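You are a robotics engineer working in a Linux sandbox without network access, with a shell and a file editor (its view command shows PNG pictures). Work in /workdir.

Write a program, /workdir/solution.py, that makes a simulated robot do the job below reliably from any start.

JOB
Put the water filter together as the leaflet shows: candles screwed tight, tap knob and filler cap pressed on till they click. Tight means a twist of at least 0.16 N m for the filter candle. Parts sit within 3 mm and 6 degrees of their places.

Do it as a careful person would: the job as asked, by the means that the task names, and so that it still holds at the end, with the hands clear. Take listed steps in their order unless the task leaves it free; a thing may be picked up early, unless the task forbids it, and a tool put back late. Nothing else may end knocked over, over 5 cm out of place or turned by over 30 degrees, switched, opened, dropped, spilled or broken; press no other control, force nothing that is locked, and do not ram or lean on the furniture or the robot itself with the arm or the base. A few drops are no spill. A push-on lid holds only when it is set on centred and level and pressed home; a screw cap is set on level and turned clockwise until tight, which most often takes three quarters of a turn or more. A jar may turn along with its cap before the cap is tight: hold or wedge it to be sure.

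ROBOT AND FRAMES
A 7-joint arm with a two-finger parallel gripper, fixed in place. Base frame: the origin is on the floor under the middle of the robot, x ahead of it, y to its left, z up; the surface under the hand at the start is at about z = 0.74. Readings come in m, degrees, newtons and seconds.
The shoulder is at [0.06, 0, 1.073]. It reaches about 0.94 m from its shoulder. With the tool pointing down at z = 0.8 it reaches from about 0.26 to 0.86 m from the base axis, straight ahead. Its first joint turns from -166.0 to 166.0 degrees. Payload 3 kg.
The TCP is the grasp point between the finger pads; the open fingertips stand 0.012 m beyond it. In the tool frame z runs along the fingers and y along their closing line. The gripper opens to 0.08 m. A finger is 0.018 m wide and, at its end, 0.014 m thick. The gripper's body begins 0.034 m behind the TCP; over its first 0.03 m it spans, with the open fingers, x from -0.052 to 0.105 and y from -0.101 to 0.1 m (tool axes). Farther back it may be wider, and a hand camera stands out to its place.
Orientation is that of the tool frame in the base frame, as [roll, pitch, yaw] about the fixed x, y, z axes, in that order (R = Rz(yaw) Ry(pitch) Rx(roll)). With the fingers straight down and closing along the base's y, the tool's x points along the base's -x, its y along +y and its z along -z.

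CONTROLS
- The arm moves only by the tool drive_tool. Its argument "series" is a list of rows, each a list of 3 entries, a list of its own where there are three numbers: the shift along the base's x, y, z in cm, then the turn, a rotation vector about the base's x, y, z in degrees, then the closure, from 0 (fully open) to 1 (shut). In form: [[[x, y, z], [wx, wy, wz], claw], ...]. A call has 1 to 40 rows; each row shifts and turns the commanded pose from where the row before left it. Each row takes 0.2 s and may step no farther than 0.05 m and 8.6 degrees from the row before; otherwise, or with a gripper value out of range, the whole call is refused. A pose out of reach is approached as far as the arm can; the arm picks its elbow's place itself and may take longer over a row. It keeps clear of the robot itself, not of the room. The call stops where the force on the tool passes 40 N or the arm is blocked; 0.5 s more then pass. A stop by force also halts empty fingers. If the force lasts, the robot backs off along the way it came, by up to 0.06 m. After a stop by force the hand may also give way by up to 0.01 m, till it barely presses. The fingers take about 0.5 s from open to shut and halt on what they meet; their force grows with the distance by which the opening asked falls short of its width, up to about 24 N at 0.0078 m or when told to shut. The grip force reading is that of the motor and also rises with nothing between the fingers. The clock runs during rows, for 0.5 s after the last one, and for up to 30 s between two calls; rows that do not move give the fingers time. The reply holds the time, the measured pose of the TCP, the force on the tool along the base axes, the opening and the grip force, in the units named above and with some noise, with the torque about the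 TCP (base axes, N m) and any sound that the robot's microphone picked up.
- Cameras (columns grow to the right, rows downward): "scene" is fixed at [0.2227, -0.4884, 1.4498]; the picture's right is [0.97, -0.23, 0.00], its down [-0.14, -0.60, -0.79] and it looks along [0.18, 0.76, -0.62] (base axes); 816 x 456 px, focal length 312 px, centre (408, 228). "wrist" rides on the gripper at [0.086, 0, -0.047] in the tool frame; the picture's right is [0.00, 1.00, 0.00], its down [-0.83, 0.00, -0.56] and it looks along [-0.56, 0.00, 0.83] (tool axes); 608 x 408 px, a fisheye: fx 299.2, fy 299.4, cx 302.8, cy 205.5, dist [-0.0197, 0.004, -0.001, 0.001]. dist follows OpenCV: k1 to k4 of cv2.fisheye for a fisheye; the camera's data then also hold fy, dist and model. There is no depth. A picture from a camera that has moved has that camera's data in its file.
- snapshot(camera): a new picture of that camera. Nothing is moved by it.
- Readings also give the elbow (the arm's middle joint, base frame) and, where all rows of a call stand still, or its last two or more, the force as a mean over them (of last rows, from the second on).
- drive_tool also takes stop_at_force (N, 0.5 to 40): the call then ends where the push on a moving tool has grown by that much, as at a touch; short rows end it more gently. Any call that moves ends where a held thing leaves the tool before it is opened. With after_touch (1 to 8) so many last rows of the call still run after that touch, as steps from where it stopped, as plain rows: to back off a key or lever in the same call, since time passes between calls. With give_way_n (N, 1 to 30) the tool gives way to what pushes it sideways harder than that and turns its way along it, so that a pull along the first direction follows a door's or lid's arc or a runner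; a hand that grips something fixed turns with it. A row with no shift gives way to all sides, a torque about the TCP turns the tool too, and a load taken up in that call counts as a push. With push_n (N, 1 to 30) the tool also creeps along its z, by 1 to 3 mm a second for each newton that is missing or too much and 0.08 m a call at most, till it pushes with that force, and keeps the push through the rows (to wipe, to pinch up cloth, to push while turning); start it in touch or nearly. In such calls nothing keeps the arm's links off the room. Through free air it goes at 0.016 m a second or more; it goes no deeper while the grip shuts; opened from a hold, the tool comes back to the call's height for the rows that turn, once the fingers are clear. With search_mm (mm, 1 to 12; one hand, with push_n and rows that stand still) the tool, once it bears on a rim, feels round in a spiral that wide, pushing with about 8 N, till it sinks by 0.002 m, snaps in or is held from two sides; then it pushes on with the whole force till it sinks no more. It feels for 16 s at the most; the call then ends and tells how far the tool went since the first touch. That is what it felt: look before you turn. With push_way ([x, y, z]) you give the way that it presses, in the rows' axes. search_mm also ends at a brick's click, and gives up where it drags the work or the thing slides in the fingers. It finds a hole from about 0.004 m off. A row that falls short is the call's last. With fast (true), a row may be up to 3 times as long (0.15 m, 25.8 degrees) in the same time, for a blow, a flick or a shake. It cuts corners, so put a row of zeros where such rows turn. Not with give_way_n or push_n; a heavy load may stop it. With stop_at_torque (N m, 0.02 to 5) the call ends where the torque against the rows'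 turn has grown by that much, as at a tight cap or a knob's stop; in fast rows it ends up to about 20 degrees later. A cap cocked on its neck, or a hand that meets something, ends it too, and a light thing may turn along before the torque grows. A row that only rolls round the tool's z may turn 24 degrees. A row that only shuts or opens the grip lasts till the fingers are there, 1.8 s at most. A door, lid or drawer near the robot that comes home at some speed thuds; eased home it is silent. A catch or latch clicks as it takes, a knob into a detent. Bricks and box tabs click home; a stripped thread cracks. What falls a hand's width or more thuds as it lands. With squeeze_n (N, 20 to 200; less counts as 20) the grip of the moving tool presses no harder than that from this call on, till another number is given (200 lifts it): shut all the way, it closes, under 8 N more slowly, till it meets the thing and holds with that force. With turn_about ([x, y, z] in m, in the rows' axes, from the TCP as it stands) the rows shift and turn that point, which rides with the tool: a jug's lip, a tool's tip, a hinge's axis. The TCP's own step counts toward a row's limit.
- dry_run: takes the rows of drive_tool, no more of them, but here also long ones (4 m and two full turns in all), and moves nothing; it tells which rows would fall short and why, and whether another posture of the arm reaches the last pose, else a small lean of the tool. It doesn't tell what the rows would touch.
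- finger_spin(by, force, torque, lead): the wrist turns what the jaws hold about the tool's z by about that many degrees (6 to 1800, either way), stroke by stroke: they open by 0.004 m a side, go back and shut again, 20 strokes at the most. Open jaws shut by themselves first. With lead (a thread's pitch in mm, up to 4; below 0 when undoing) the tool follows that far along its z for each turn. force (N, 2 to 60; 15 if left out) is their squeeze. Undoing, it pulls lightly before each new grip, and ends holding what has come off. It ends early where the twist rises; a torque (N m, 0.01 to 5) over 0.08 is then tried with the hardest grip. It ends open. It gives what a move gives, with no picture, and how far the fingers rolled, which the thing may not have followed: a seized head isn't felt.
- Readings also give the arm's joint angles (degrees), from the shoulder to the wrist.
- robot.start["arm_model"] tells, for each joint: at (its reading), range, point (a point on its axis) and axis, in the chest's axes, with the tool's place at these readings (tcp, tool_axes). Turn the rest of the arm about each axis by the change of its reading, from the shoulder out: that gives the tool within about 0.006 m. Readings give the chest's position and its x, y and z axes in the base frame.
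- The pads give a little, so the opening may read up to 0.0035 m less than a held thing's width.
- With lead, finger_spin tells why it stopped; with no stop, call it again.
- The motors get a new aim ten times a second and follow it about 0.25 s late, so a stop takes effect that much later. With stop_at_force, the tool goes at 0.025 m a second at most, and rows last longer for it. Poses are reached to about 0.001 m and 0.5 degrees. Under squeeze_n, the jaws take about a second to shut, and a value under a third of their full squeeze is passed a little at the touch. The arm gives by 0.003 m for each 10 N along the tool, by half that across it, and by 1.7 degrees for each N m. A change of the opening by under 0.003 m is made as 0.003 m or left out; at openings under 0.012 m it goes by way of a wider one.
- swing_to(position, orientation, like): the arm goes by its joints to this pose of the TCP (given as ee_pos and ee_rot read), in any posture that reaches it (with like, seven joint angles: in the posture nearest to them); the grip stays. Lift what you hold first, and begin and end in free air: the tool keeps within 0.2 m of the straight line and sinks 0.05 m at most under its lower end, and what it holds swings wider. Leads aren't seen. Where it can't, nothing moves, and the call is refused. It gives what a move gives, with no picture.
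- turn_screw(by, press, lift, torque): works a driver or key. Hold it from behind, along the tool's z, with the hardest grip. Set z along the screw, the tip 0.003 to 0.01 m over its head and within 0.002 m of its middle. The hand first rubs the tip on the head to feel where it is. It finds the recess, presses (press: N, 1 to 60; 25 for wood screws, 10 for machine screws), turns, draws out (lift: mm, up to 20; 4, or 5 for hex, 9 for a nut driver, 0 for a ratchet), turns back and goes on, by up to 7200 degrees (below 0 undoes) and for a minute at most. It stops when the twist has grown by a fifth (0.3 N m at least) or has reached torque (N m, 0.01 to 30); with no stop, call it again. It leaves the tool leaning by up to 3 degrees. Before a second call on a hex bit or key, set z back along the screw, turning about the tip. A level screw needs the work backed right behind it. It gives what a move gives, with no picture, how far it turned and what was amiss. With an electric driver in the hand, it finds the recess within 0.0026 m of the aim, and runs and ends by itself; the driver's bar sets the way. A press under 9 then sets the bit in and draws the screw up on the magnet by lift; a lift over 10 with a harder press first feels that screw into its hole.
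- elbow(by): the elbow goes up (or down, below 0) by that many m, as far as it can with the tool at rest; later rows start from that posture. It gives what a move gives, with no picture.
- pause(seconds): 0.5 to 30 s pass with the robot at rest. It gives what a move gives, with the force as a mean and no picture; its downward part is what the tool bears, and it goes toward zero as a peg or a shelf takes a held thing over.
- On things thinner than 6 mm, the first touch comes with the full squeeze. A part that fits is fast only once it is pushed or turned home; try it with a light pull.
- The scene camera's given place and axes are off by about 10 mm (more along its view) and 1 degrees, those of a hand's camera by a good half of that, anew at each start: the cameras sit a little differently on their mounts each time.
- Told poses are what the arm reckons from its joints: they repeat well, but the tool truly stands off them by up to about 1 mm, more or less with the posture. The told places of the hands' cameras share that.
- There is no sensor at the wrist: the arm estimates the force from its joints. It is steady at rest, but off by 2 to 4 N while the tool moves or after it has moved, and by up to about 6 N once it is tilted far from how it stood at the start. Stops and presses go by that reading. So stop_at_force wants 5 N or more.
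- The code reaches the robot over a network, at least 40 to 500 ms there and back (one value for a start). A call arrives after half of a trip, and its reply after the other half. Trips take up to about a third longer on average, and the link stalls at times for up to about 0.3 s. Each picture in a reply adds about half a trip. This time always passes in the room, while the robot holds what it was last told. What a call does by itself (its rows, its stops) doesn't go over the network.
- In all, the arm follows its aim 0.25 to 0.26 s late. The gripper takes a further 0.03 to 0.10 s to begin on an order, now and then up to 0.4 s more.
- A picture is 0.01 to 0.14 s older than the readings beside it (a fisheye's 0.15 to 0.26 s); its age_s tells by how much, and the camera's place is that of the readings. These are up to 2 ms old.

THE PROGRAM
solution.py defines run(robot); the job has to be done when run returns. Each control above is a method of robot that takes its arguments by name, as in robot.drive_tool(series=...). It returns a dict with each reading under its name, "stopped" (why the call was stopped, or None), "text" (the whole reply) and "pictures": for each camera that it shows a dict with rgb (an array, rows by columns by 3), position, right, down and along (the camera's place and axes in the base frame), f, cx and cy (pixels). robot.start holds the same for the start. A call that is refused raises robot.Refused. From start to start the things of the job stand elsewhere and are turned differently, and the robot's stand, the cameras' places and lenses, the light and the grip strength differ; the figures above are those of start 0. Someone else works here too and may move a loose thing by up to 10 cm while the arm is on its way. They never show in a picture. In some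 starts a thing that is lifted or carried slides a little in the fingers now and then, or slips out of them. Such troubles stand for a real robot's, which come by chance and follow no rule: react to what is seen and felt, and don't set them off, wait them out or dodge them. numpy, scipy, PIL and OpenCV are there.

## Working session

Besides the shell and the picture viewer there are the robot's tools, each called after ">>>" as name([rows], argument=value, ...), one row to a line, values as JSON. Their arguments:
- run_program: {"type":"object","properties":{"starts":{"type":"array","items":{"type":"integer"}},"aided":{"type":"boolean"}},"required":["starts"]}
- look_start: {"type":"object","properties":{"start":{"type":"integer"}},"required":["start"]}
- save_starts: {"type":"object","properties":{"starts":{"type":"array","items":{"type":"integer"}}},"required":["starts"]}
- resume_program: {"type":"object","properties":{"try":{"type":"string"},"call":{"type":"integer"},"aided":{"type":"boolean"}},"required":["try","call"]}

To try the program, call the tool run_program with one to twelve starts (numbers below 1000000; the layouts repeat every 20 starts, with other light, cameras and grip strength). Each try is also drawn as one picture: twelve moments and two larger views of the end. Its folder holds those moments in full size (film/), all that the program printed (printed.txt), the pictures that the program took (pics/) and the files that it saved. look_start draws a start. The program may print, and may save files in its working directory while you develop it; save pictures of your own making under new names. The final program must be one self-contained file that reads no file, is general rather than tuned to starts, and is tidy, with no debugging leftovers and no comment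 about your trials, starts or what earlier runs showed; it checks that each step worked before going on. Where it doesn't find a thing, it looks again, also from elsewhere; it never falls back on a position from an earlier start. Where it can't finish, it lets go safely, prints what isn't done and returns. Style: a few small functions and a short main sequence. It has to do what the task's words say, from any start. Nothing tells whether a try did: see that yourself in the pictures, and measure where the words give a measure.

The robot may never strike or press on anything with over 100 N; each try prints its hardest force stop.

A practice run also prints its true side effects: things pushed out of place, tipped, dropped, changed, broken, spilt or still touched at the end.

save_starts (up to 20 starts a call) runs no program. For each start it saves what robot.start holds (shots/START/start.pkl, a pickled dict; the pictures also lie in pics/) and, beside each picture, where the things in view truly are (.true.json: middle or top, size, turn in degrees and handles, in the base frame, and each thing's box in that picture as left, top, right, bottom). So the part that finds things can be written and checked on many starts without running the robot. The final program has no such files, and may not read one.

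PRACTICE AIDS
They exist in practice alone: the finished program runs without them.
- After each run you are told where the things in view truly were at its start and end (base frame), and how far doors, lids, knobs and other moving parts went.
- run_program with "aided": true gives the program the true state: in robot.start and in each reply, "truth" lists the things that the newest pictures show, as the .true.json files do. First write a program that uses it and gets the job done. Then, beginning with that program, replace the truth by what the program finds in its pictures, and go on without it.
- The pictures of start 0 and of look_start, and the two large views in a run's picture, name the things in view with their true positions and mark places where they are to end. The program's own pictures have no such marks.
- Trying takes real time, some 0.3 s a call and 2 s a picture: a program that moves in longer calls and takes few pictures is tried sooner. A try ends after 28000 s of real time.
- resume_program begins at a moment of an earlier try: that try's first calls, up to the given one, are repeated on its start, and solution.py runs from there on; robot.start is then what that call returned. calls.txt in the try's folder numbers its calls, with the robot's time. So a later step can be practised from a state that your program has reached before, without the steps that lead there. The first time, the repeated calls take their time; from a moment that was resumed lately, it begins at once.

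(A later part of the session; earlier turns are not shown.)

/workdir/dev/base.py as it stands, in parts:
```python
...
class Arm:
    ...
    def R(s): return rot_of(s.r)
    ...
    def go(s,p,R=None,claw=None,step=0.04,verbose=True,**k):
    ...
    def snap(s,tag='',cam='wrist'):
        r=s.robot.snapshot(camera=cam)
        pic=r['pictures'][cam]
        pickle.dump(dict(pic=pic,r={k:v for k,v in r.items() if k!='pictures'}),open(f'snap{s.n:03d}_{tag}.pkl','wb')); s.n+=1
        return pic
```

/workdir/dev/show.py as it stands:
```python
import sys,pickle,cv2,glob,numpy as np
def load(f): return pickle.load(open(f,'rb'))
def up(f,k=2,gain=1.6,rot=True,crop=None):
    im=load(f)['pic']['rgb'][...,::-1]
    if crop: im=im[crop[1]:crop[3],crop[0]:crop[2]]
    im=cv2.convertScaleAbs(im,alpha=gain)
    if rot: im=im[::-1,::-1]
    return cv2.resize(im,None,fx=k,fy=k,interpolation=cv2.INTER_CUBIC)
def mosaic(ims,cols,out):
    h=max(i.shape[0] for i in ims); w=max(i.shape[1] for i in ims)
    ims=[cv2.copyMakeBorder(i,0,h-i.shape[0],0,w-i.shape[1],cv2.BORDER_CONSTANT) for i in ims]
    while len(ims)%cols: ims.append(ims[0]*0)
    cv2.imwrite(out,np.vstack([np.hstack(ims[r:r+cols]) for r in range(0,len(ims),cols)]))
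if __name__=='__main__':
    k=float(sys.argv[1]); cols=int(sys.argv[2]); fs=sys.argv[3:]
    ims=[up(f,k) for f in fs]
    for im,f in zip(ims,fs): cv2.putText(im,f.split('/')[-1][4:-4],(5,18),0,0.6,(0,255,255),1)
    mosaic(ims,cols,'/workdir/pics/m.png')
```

View /workdir/pics/m.png

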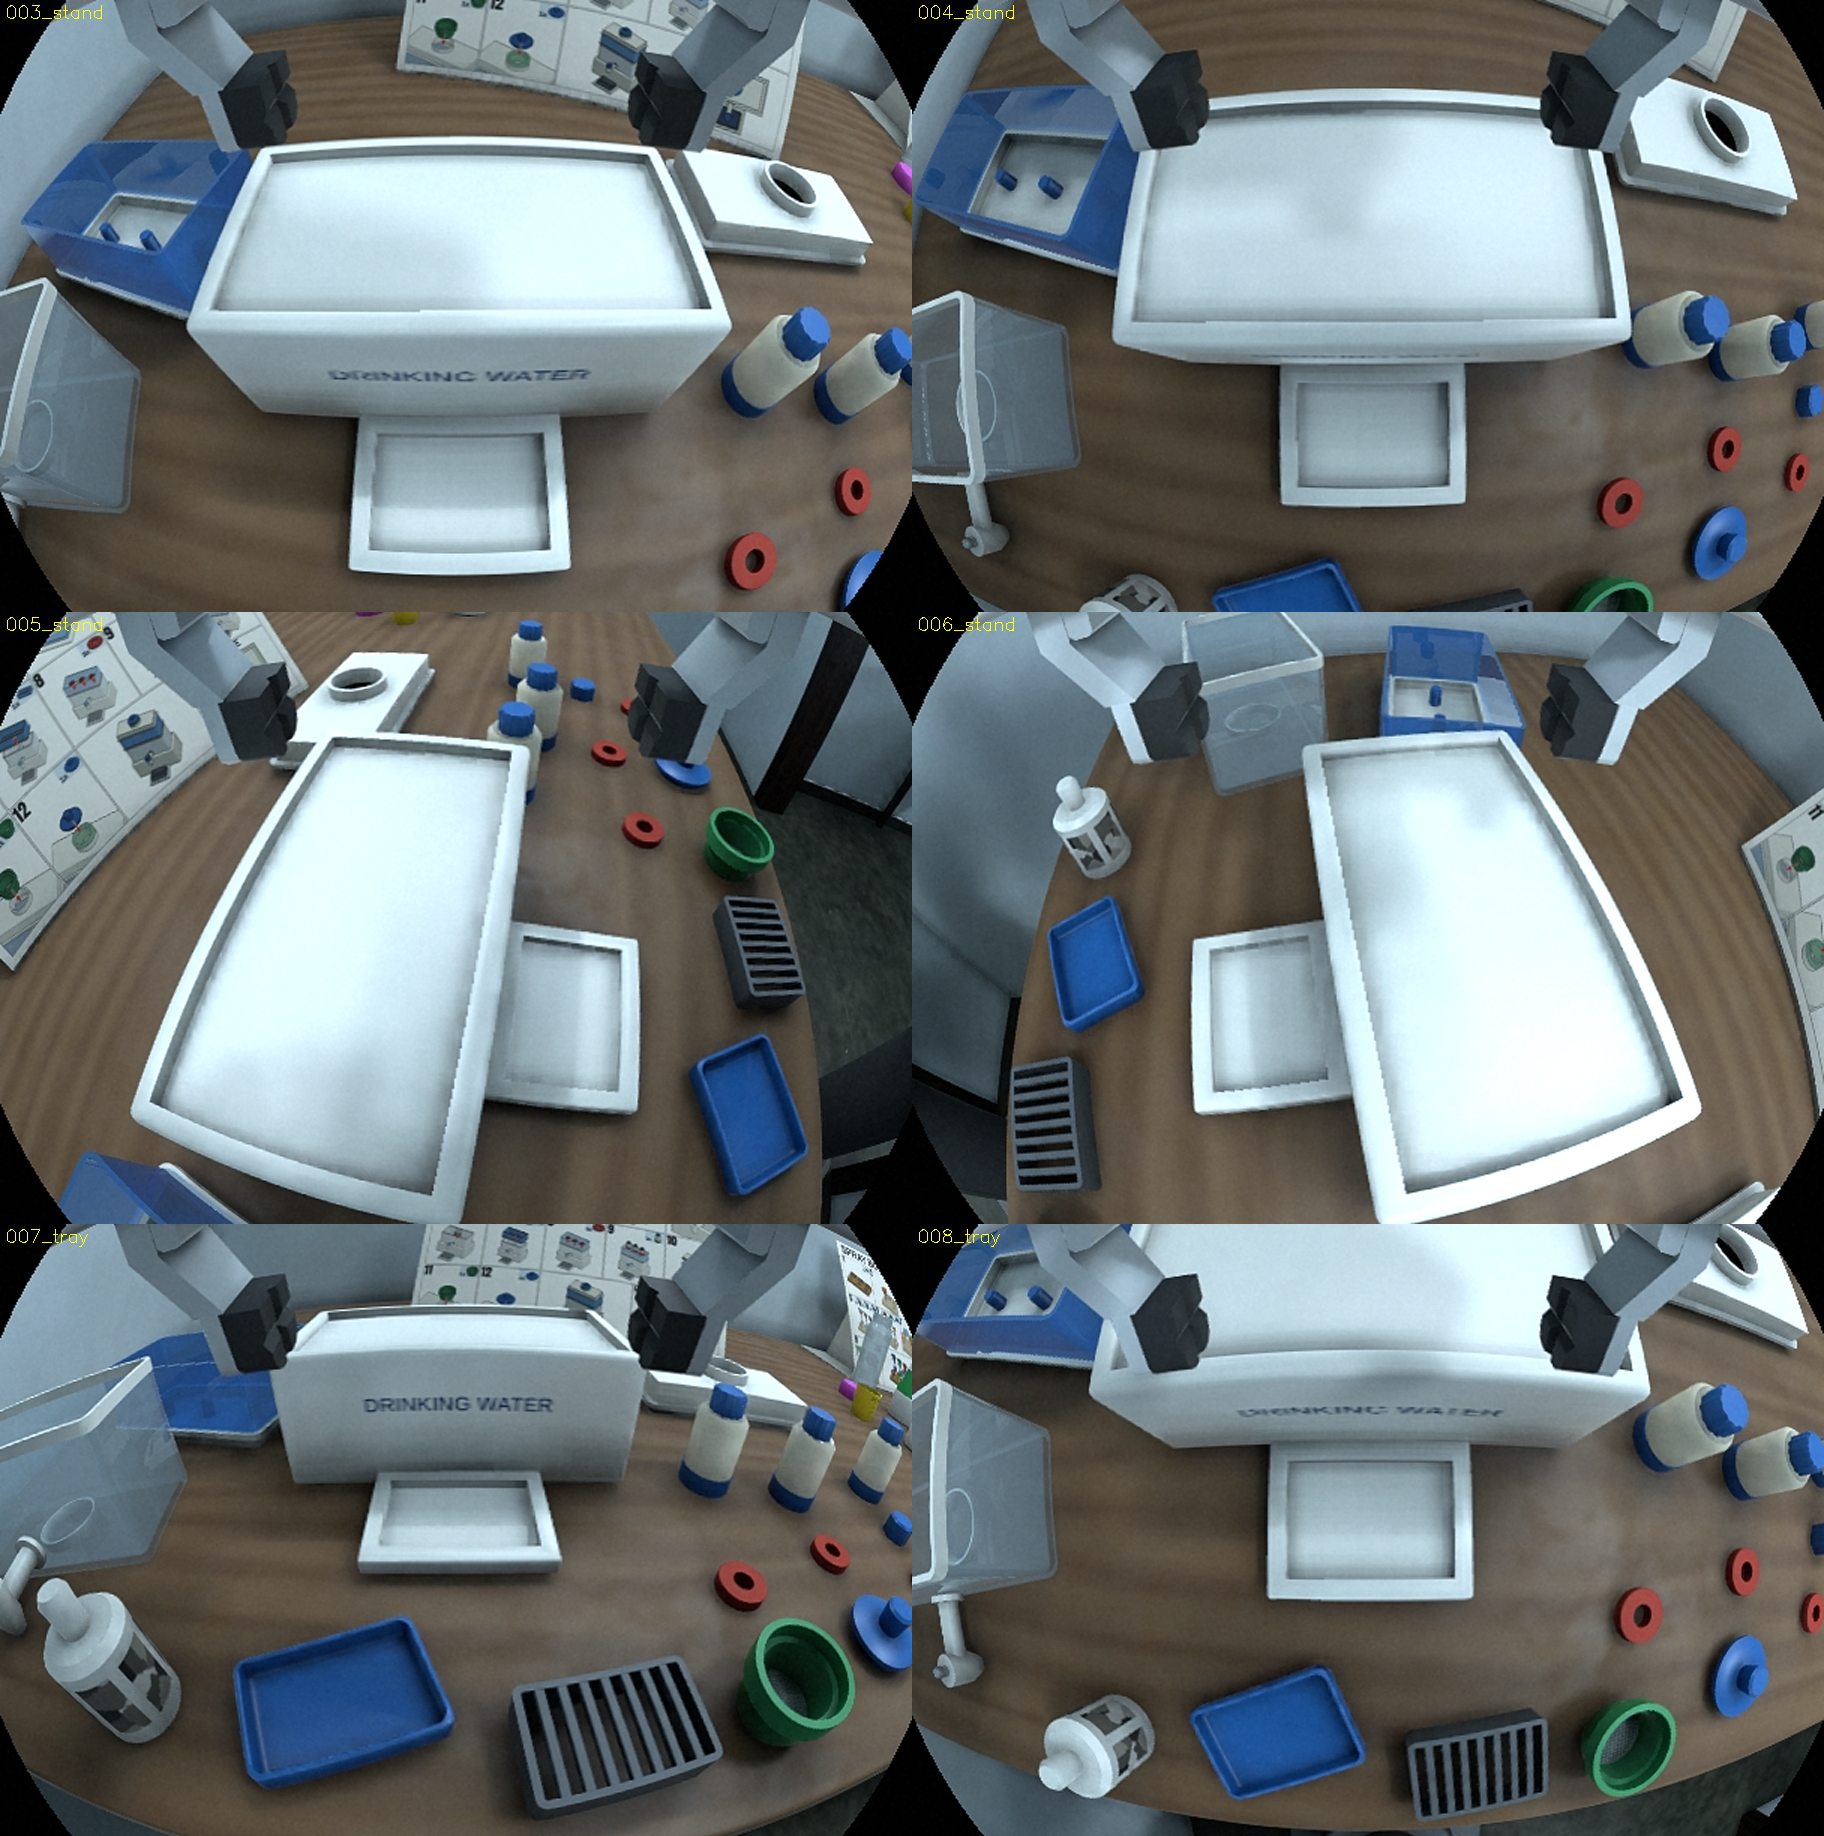

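```bash
cd /workdir; python3 - <<'E'
import sys; sys.path.insert(0,'dev')
from show import *
fs=sorted(glob.glob('runs/004_start4/snap*.pkl'))
ims=[up(fs[i],1.6,1.5,crop=(178,95,428,315)) for i in list(range(9,32))]
for im,i in zip(ims,range(9,32)): cv2.putText(im,str(i),(5,18),0,0.6,(0,255,255),1)
mosaic(ims,5,'pics/m.png')
ims=[up(fs[i],1.3,1.5,crop=(60,0,560,408)) for i in (32,33,35,36,39,40,42,43,45)]
mosaic(ims,3,'pics/m2.png')
E
```

```text
(no output)
```

View /workdir/pics/m.png

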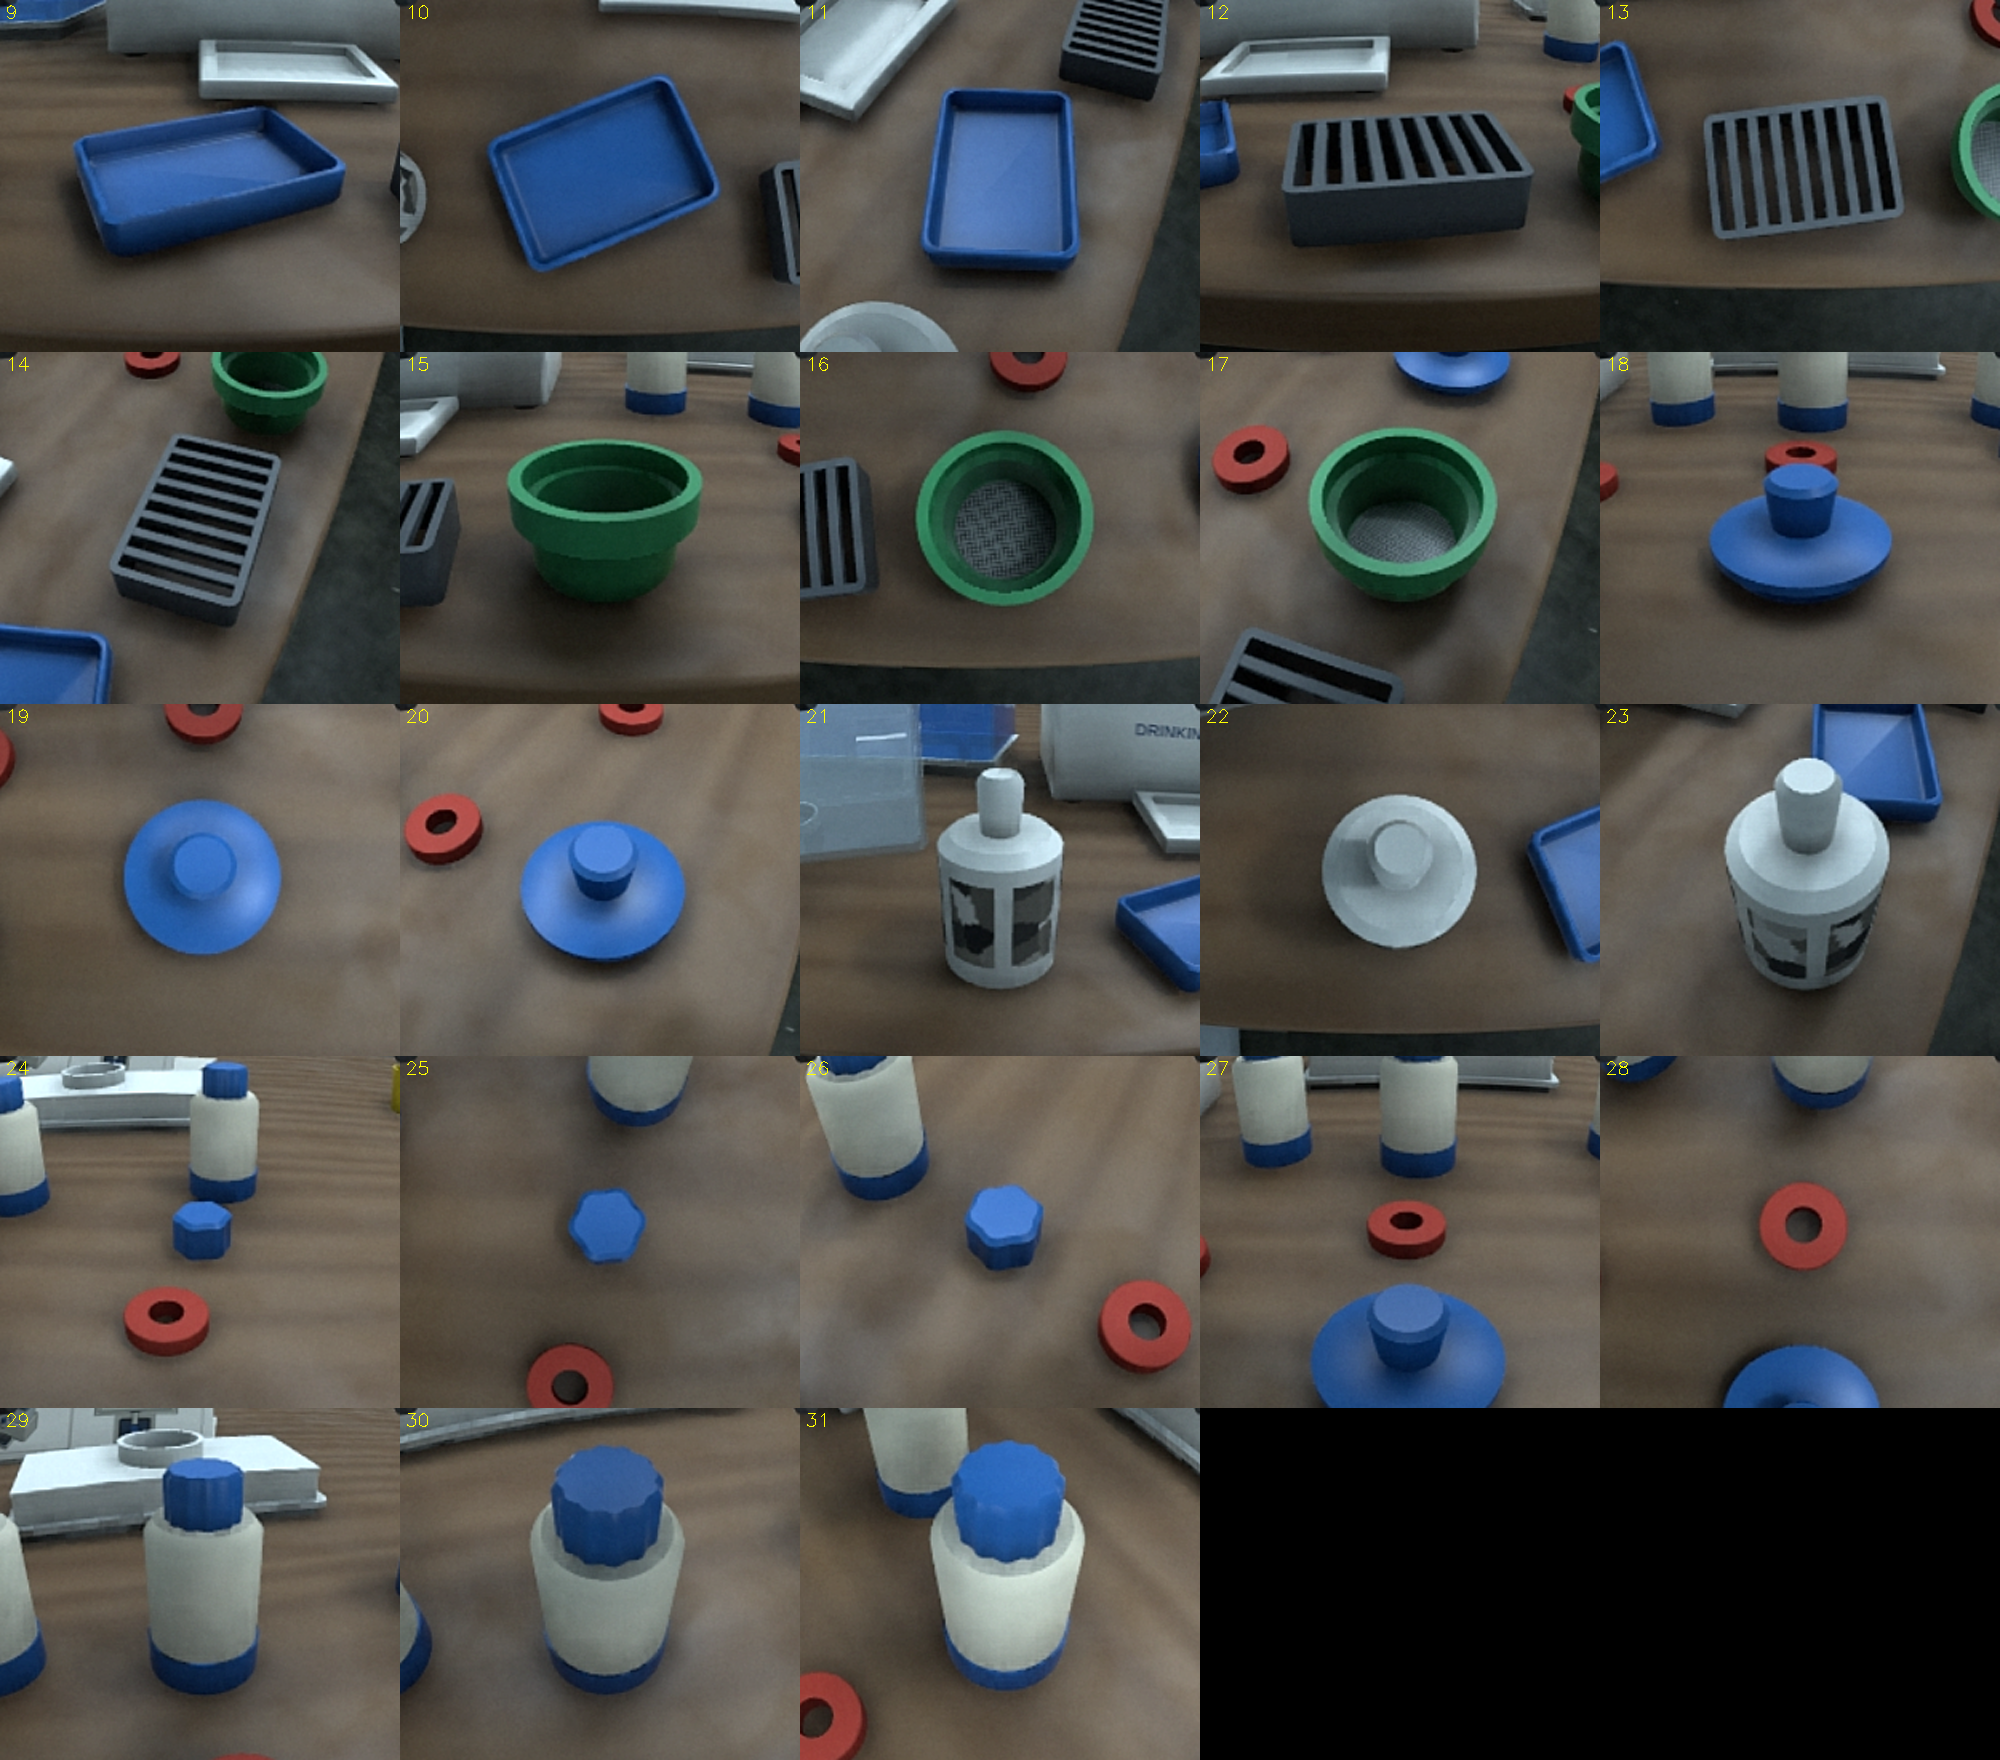

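View /workdir/pics/m2.png

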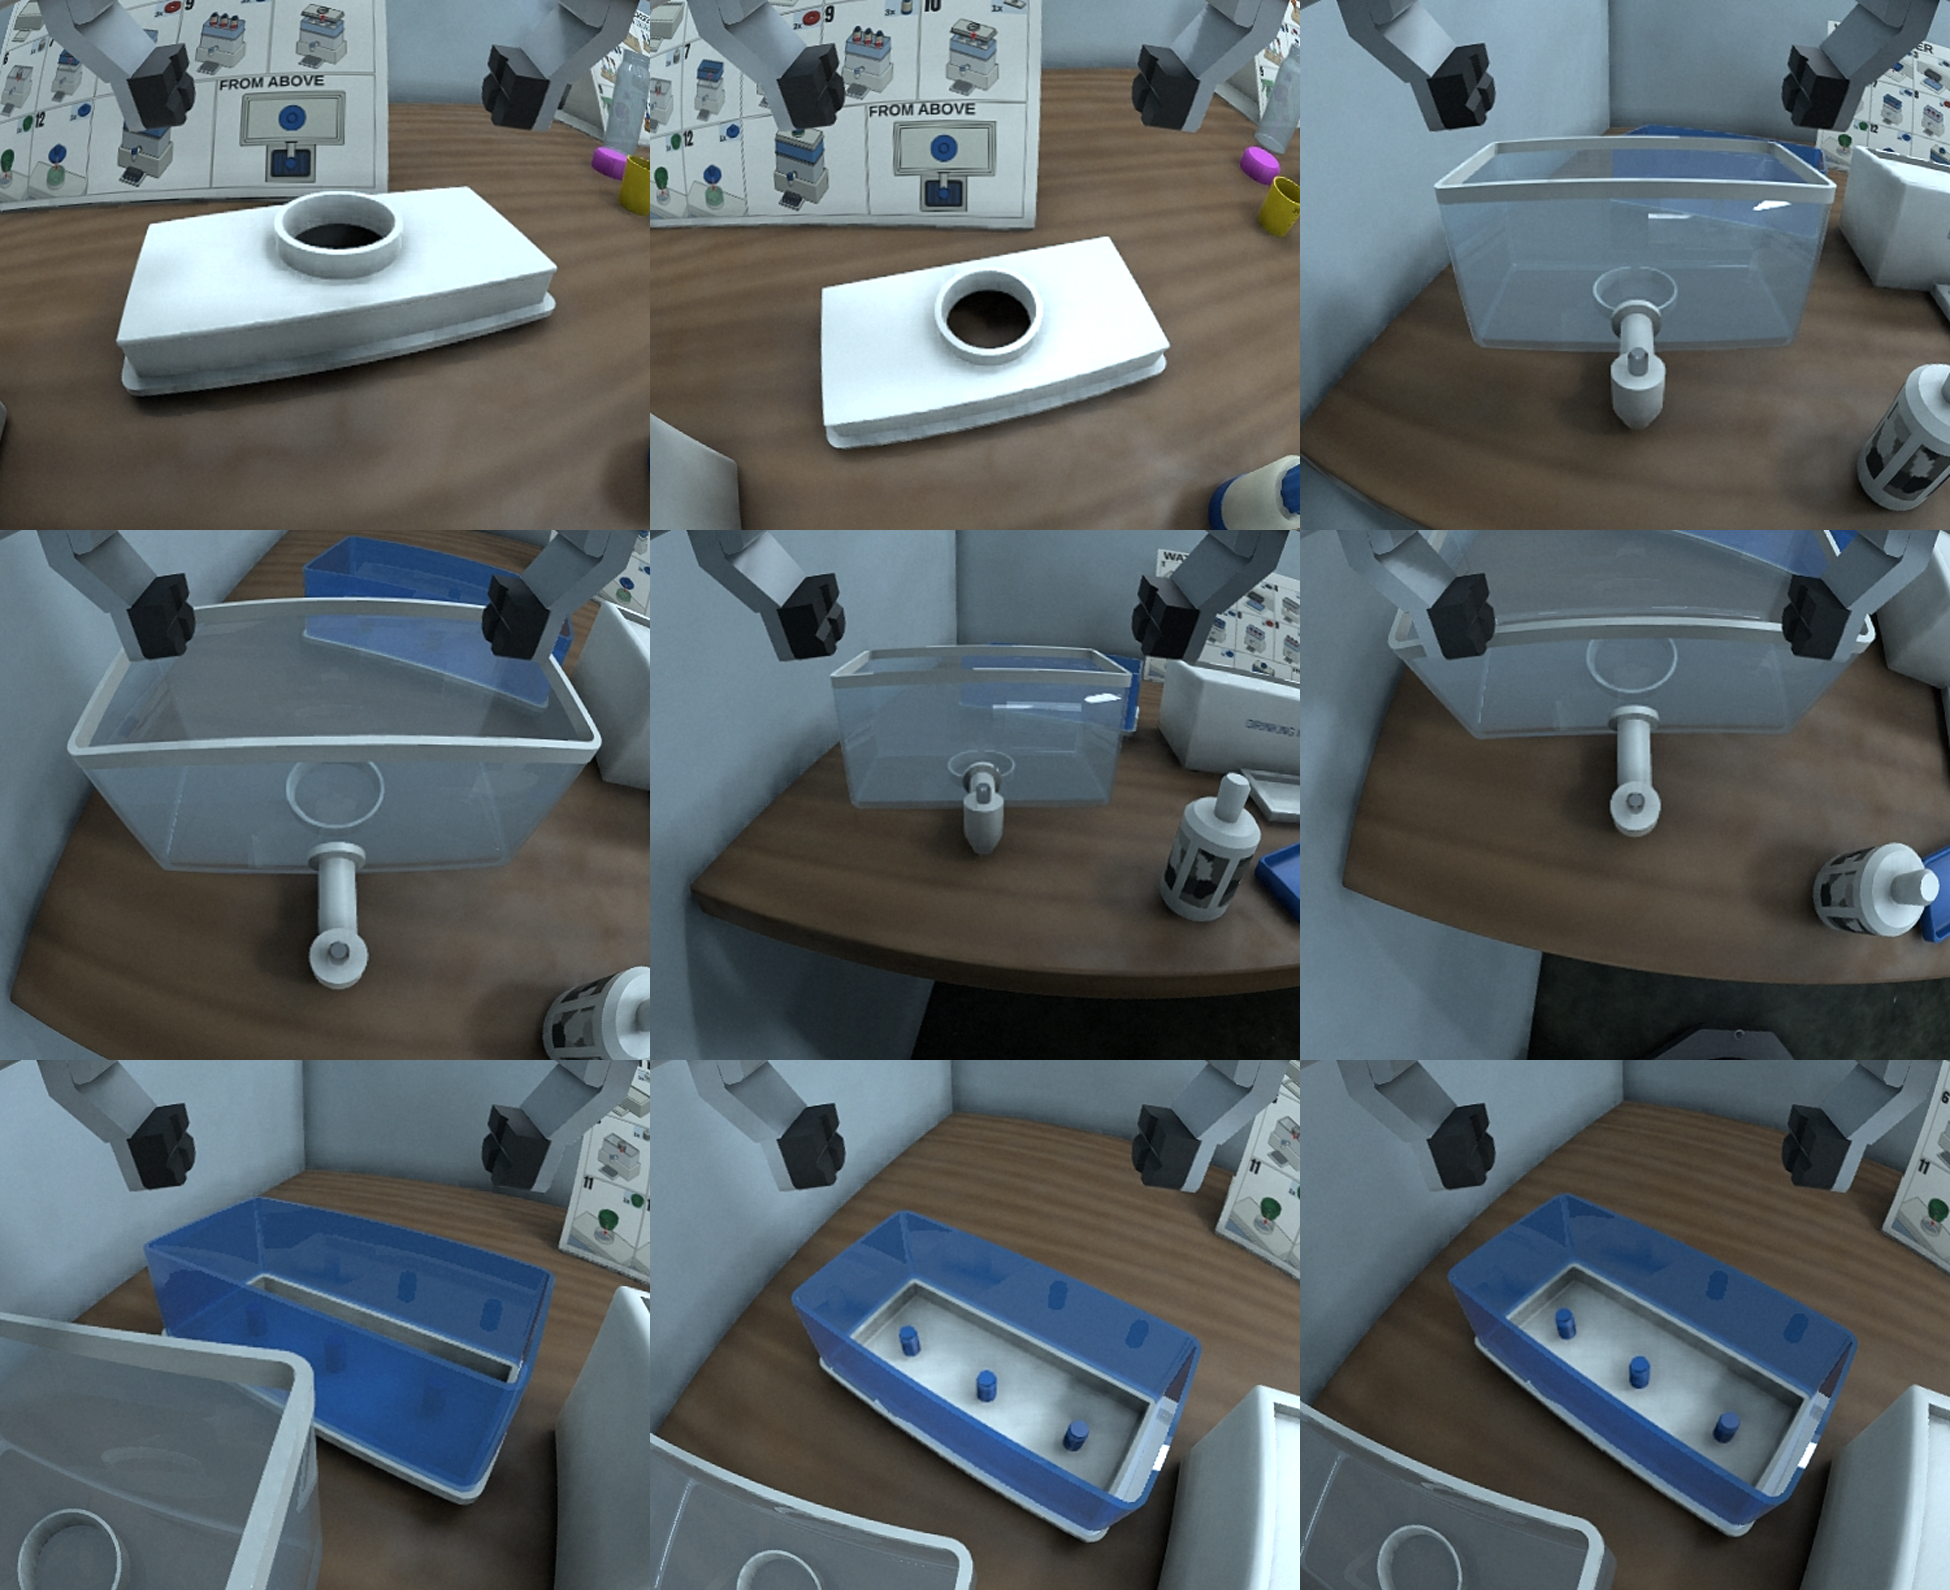

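```bash
cd /workdir; cat > dev/calib0.py <<'E'
import sys,glob,pickle,cv2,numpy as np
from scipy.spatial.transform import Rotation as Rot
from scipy.optimize import least_squares
run=sys.argv[1]
fs=sorted(glob.glob(run+'/snap*.pkl'))
P=[pickle.load(open(f,'rb'))['pic'] for f in fs]
def Rm(p):
    M=np.array([p['right'],p['down'],p['along']]).T; u,_,v=np.linalg.svd(M); return u@v
def rays(uv,p,di=(0,0,0,0,0)):
    x=(uv[:,0]-p['cx']-di[1])/(p['f']+di[0]); y=(uv[:,1]-p['cy']-di[2])/(p['fy']+di[0]+di[4]); td=np.hypot(x,y)+1e-12; t=td.copy(); k=np.array(p['dist'])+[di[3],0,0,0]
    for _ in range(6): t=td/(1+k[0]*t**2+k[1]*t**4+k[2]*t**6+k[3]*t**8)
    return np.c_[x/td*np.sin(t),y/td*np.sin(t),np.cos(t)]
sift=cv2.SIFT_create(contrastThreshold=0.012)
F=[]
for p in P:
    g=cv2.cvtColor(p['rgb'],cv2.COLOR_RGB2GRAY); g=(255*(g/255.)**0.6).astype(np.uint8)
    m=np.full(g.shape,255,np.uint8); m[300:,60:200]=0; m[300:,405:550]=0
    yy,xx=np.mgrid[:408,:608]; m[np.hypot(xx-303,yy-205)>300]=0
    k,d=sift.detectAndCompute(g,m); F.append((np.array([q.pt for q in k])-0.25,d))
bf=cv2.BFMatcher(); M=[]
for i in range(len(P)):
    for j in range(i+1,len(P)):
        b=np.linalg.norm(P[i]['position']-P[j]['position'])
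        if b>0.2 or b<0.02: continue
        m=[a for a,c in bf.knnMatch(F[i][1],F[j][1],k=2) if a.distance<0.7*c.distance]
        for a in m: M.append((i,j,*F[i][0][a.queryIdx],*F[j][0][a.trainIdx]))
M=np.array(M); I=M[:,0].astype(int); J=M[:,1].astype(int)
RR=np.array([Rm(p) for p in P]); PP=np.array([p['position'] for p in P])
def res(x):
    di=x[6:] if len(x)>6 else (0,0,0,0,0)
    dR=Rot.from_rotvec(x[3:6]/57.3).as_matrix(); R=RR@dR; C=PP+RR@x[:3]/1000
    a=np.einsum('nij,nj->ni',R[I],rays(M[:,2:4],P[0],di)); b=np.einsum('nij,nj->ni',R[J],rays(M[:,4:6],P[0],di))
    t=C[J]-C[I]; t/=np.linalg.norm(t,axis=1)[:,None]
    na=np.cross(t,a); nb=np.cross(t,b)
    return 300*(na*b).sum(1)/np.sqrt((na**2).sum(1)+(nb**2).sum(1))
print(len(M))
for n in (6,11):
    x=np.zeros(n)
    for s in (5,2,1,0.5): o=least_squares(res,x,loss='cauchy',f_scale=s,x_scale='jac'); x=o.x
    r=res(x); sd=np.sqrt(np.diag(np.linalg.inv(o.jac.T@o.jac)))*0.5
    print(np.round(x,3),'\n sd',np.round(sd,3),np.median(abs(r)),(abs(r)<1).mean())
    if n==6: np.save(run+'/calib.npy',x)
E
time python3 dev/calib0.py runs/004_start4
```

```text
6963
[ 1.909 -2.921  4.759 -0.314 -0.105  0.167] 
 sd [0.076 0.097 0.118 0.013 0.014 0.017] 2.0661600045006003 0.43774235243429555
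[ 1.977e+00 -2.976e+00  4.312e+00 -3.780e-01 -3.930e-01  1.730e-01
  7.080e-01 -1.316e+00  1.590e-01 -2.000e-03 -2.260e-01] 
 sd [0.08  0.113 0.206 0.049 0.09  0.017 0.208 0.446 0.26  0.001 0.107] 2.0646840686703554 0.43759873617693523
real	0m4.490s
user	0m7.166s
sys	0m0.387s
```

```bash
cd /workdir; cat shots/5/pics/000_scene.json; cat dev/base.py > solution.py; cat >> solution.py <<'E'
def run(robot):
    a=Arm(robot); c=robot.start['pictures']['scene']
    al,dn,rt=c['along'],c['down'],c['right']
    p=c['position']+0.33*al+0.05*dn
    for k,ang in enumerate((0,45,90,135,180)):
        y=al*np.cos(np.radians(ang))+rt*np.sin(np.radians(ang)); R=np.array([np.cross(y,dn),y,dn]).T
        u,_,v=np.linalg.svd(R); R=u@v
        a.go(p,R,claw=0.0); a.r=robot.pause(seconds=0.5); a.snap('hand',cam='scene'); print(a.r['ee_pos'],a.r['ee_rot'])
        pickle.dump({k:v for k,v in a.r.items() if k!='pictures'},open(f'pose{k}.pkl','wb'))
        if ang==90:
            for cl in (0.3,0.6,1.0):
                a.r=robot.drive_tool(series=[[[0,0,0],[0,0,0],cl]]*4); print(a.r['opening'],a.r['finger_force']); a.snap('shut',cam='scene'); a.snap('shut')
E
```

```text
{"position": [0.4036, -0.4875, 1.2914], "right": [0.9618, -0.2738, 0.0], "down": [-0.1397, -0.4908, -0.86], "along": [0.2354, 0.8271, -0.5103], "f": 357.5, "cx": 408.0, "cy": 228.0, "age_s": 0.114}
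```

>>> run_program(starts=[5])

```text
start 5: the program ran to its end; ended at 26 s after 24 calls; force stops 0; side effects: none; picture: runs/005_start5/film.png
truly, at the start (base frame, m): drip dish middle [0.332, 0.46, 0.747], turned -58.0 degrees; drip grid middle [0.442, 0.379, 0.749], turned -50.0 degrees; clear lower tank middle [0.193, 0.676, 0.79], turned -57.0 degrees; mineral cartridge middle [0.277, 0.538, 0.778], turned -38.0 degrees; blue upper tank middle [0.383, 0.784, 0.778], turned -65.0 degrees; red sealing washer middle [0.536, 0.336, 0.744], turned -46.0 degrees; red sealing washer middle [0.618, 0.316, 0.744], turned -41.0 degrees; red sealing washer middle [0.611, 0.249, 0.744], turned -45.0 degrees; filter cover middle [0.765, 0.475, 0.762], turned -18.0 degrees; green filler sieve middle [0.483, 0.287, 0.755], turned -39.0 degrees; blue tap knob middle [0.668, 0.2, 0.749], turned -45.0 degrees; filter candle middle [0.576, 0.405, 0.777], turned -67.0 degrees; filter candle middle [0.663, 0.358, 0.777], turned -57.0 degrees; filter candle middle [0.705, 0.295, 0.777], turned -20.0 degrees; blue filler cap middle [0.544, 0.228, 0.754], turned -49.0 degrees; filter stand middle [0.488, 0.544, 0.785], turned -45.0 degrees
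truly, at the end (base frame, m): drip dish middle [0.332, 0.46, 0.747], turned -58.0 degrees; drip grid middle [0.442, 0.379, 0.749], turned -50.0 degrees; clear lower tank middle [0.193, 0.676, 0.79], turned -57.0 degrees; mineral cartridge middle [0.277, 0.538, 0.778], turned -38.0 degrees; blue upper tank middle [0.383, 0.784, 0.778], turned -65.0 degrees; red sealing washer middle [0.536, 0.336, 0.744], turned -46.0 degrees; filter cover middle [0.765, 0.475, 0.762], turned -18.0 degrees; green filler sieve middle [0.483, 0.287, 0.755], turned -39.0 degrees; blue tap knob middle [0.668, 0.2, 0.749], turned -45.0 degrees; filter candle middle [0.576, 0.405, 0.777], turned -67.0 degrees; filter candle middle [0.705, 0.295, 0.777], turned -20.0 degrees; blue filler cap middle [0.544, 0.228, 0.754], turned -49.0 degrees
go [ 0.4743 -0.2391  1.08  ] -> [0.4747, -0.2386, 1.0812] [-149.3, -0.1, 164.3] F [0.5, -0.3, 1.4] op 0.0801 0.2 None [6.4, -14.3, -24.9, 133.8, -41.3, 64.9, 17.8] t 4.1
[0.4747, -0.2385, 1.0812] [-149.3, -0.1, 164.3]
go [ 0.4743 -0.2391  1.08  ] -> [0.4733, -0.2391, 1.0798] [-157.2, 21.2, 123.4] F [-0.1, -1.8, 1.0] op 0.0801 0.1 None [4.7, -14.2, -23.4, 134.1, -41.1, 64.4, 63.0] t 7.4
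[0.474, -0.2391, 1.0798] [-157.2, 21.3, 123.3]
go [ 0.4743 -0.2391  1.08  ] -> [0.4742, -0.2394, 1.0801] [179.9, 30.3, 73.9] F [-2.1, -1.7, 1.9] op 0.0801 0.0 None [0.3, -13.7, -19.5, 134.0, -39.5, 63.7, 107.0] t 10.8
[0.4742, -0.2393, 1.0802] [-180.0, 30.3, 74.0]
0.056 0.1
0.0319 0.0
0.0 24.4
go [ 0.4743 -0.2391  1.08  ] -> [0.4733, -0.2388, 1.0797] [157.4, 21.4, 24.8] F [-0.8, 0.3, 3.4] op 0.0801 0.2 None [-93.3, -37.3, 66.5, 136.6, 5.0, 52.4, 118.5] t 21.6
[0.4735, -0.2385, 1.08] [157.4, 21.4, 25.1]
go [ 0.4743 -0.2391  1.08  ] -> [0.4738, -0.2399, 1.0799] [149.4, 1.6, -12.8] F [1.7, -0.7, 1.5] op 0.0801 0.0 None [-119.6, -98.5, 66.9, 131.1, 64.2, 87.2, 118.6] t 24.9
[0.4735, -0.2402, 1.0804] [149.4, 1.6, -12.8]
```

```bash
cd /workdir; python3 - <<'E'
import sys; sys.path.insert(0,'dev')
from show import *
from scipy.spatial.transform import Rotation as Rot
fs=sorted(glob.glob('runs/005_start5/snap*.pkl')); print([f[-14:] for f in fs])
ims=[]
for f,k in ((fs[0],0),(fs[2],2),(fs[-1],4),(fs[7],2)):
    c=load(f)['pic']; r=load(f'runs/005_start5/pose{k}.pkl'); R=Rot.from_euler('xyz',r['ee_rot'],degrees=True).as_matrix(); p=np.array(r['ee_pos'])
    # rectify on the plane through the TCP facing the camera
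    ax=R[:,0] if k!=2 else R[:,1]
    X,Zz=np.meshgrid(np.arange(-0.14,0.14,0.00035),np.arange(-0.16,0.03,0.00035))
    W=p+X[...,None]*ax+Zz[...,None]*R[:,2]-c['position']
    u=c['cx']+c['f']*(W@c['right'])/(W@c['along']); v=c['cy']+c['f']*(W@c['down'])/(W@c['along'])
    im=cv2.convertScaleAbs(cv2.remap(c['rgb'][...,::-1],u.astype('f4'),v.astype('f4'),cv2.INTER_CUBIC),alpha=1.4)
    for g in np.arange(-0.14,0.14,0.02):
        x=int((g+0.14)/0.00035); im[::4,x]=(0,255,255); cv2.putText(im,'%d'%round(g*1000),(x,12),0,0.4,(0,255,255))
    for g in np.arange(-0.16,0.03,0.02):
        y=int((g+0.16)/0.00035); im[y,::4]=(0,255,255); cv2.putText(im,'%d'%round(g*1000),(0,y),0,0.4,(0,255,255))
    ims.append(im)
mosaic(ims,2,'pics/m.png')
E
```

```text
['ap000_hand.pkl', 'ap001_hand.pkl', 'ap002_hand.pkl', 'ap003_shut.pkl', 'ap004_shut.pkl', 'ap005_shut.pkl', 'ap006_shut.pkl', 'ap007_shut.pkl', 'ap008_shut.pkl', 'ap009_hand.pkl', 'ap010_hand.pkl']
```

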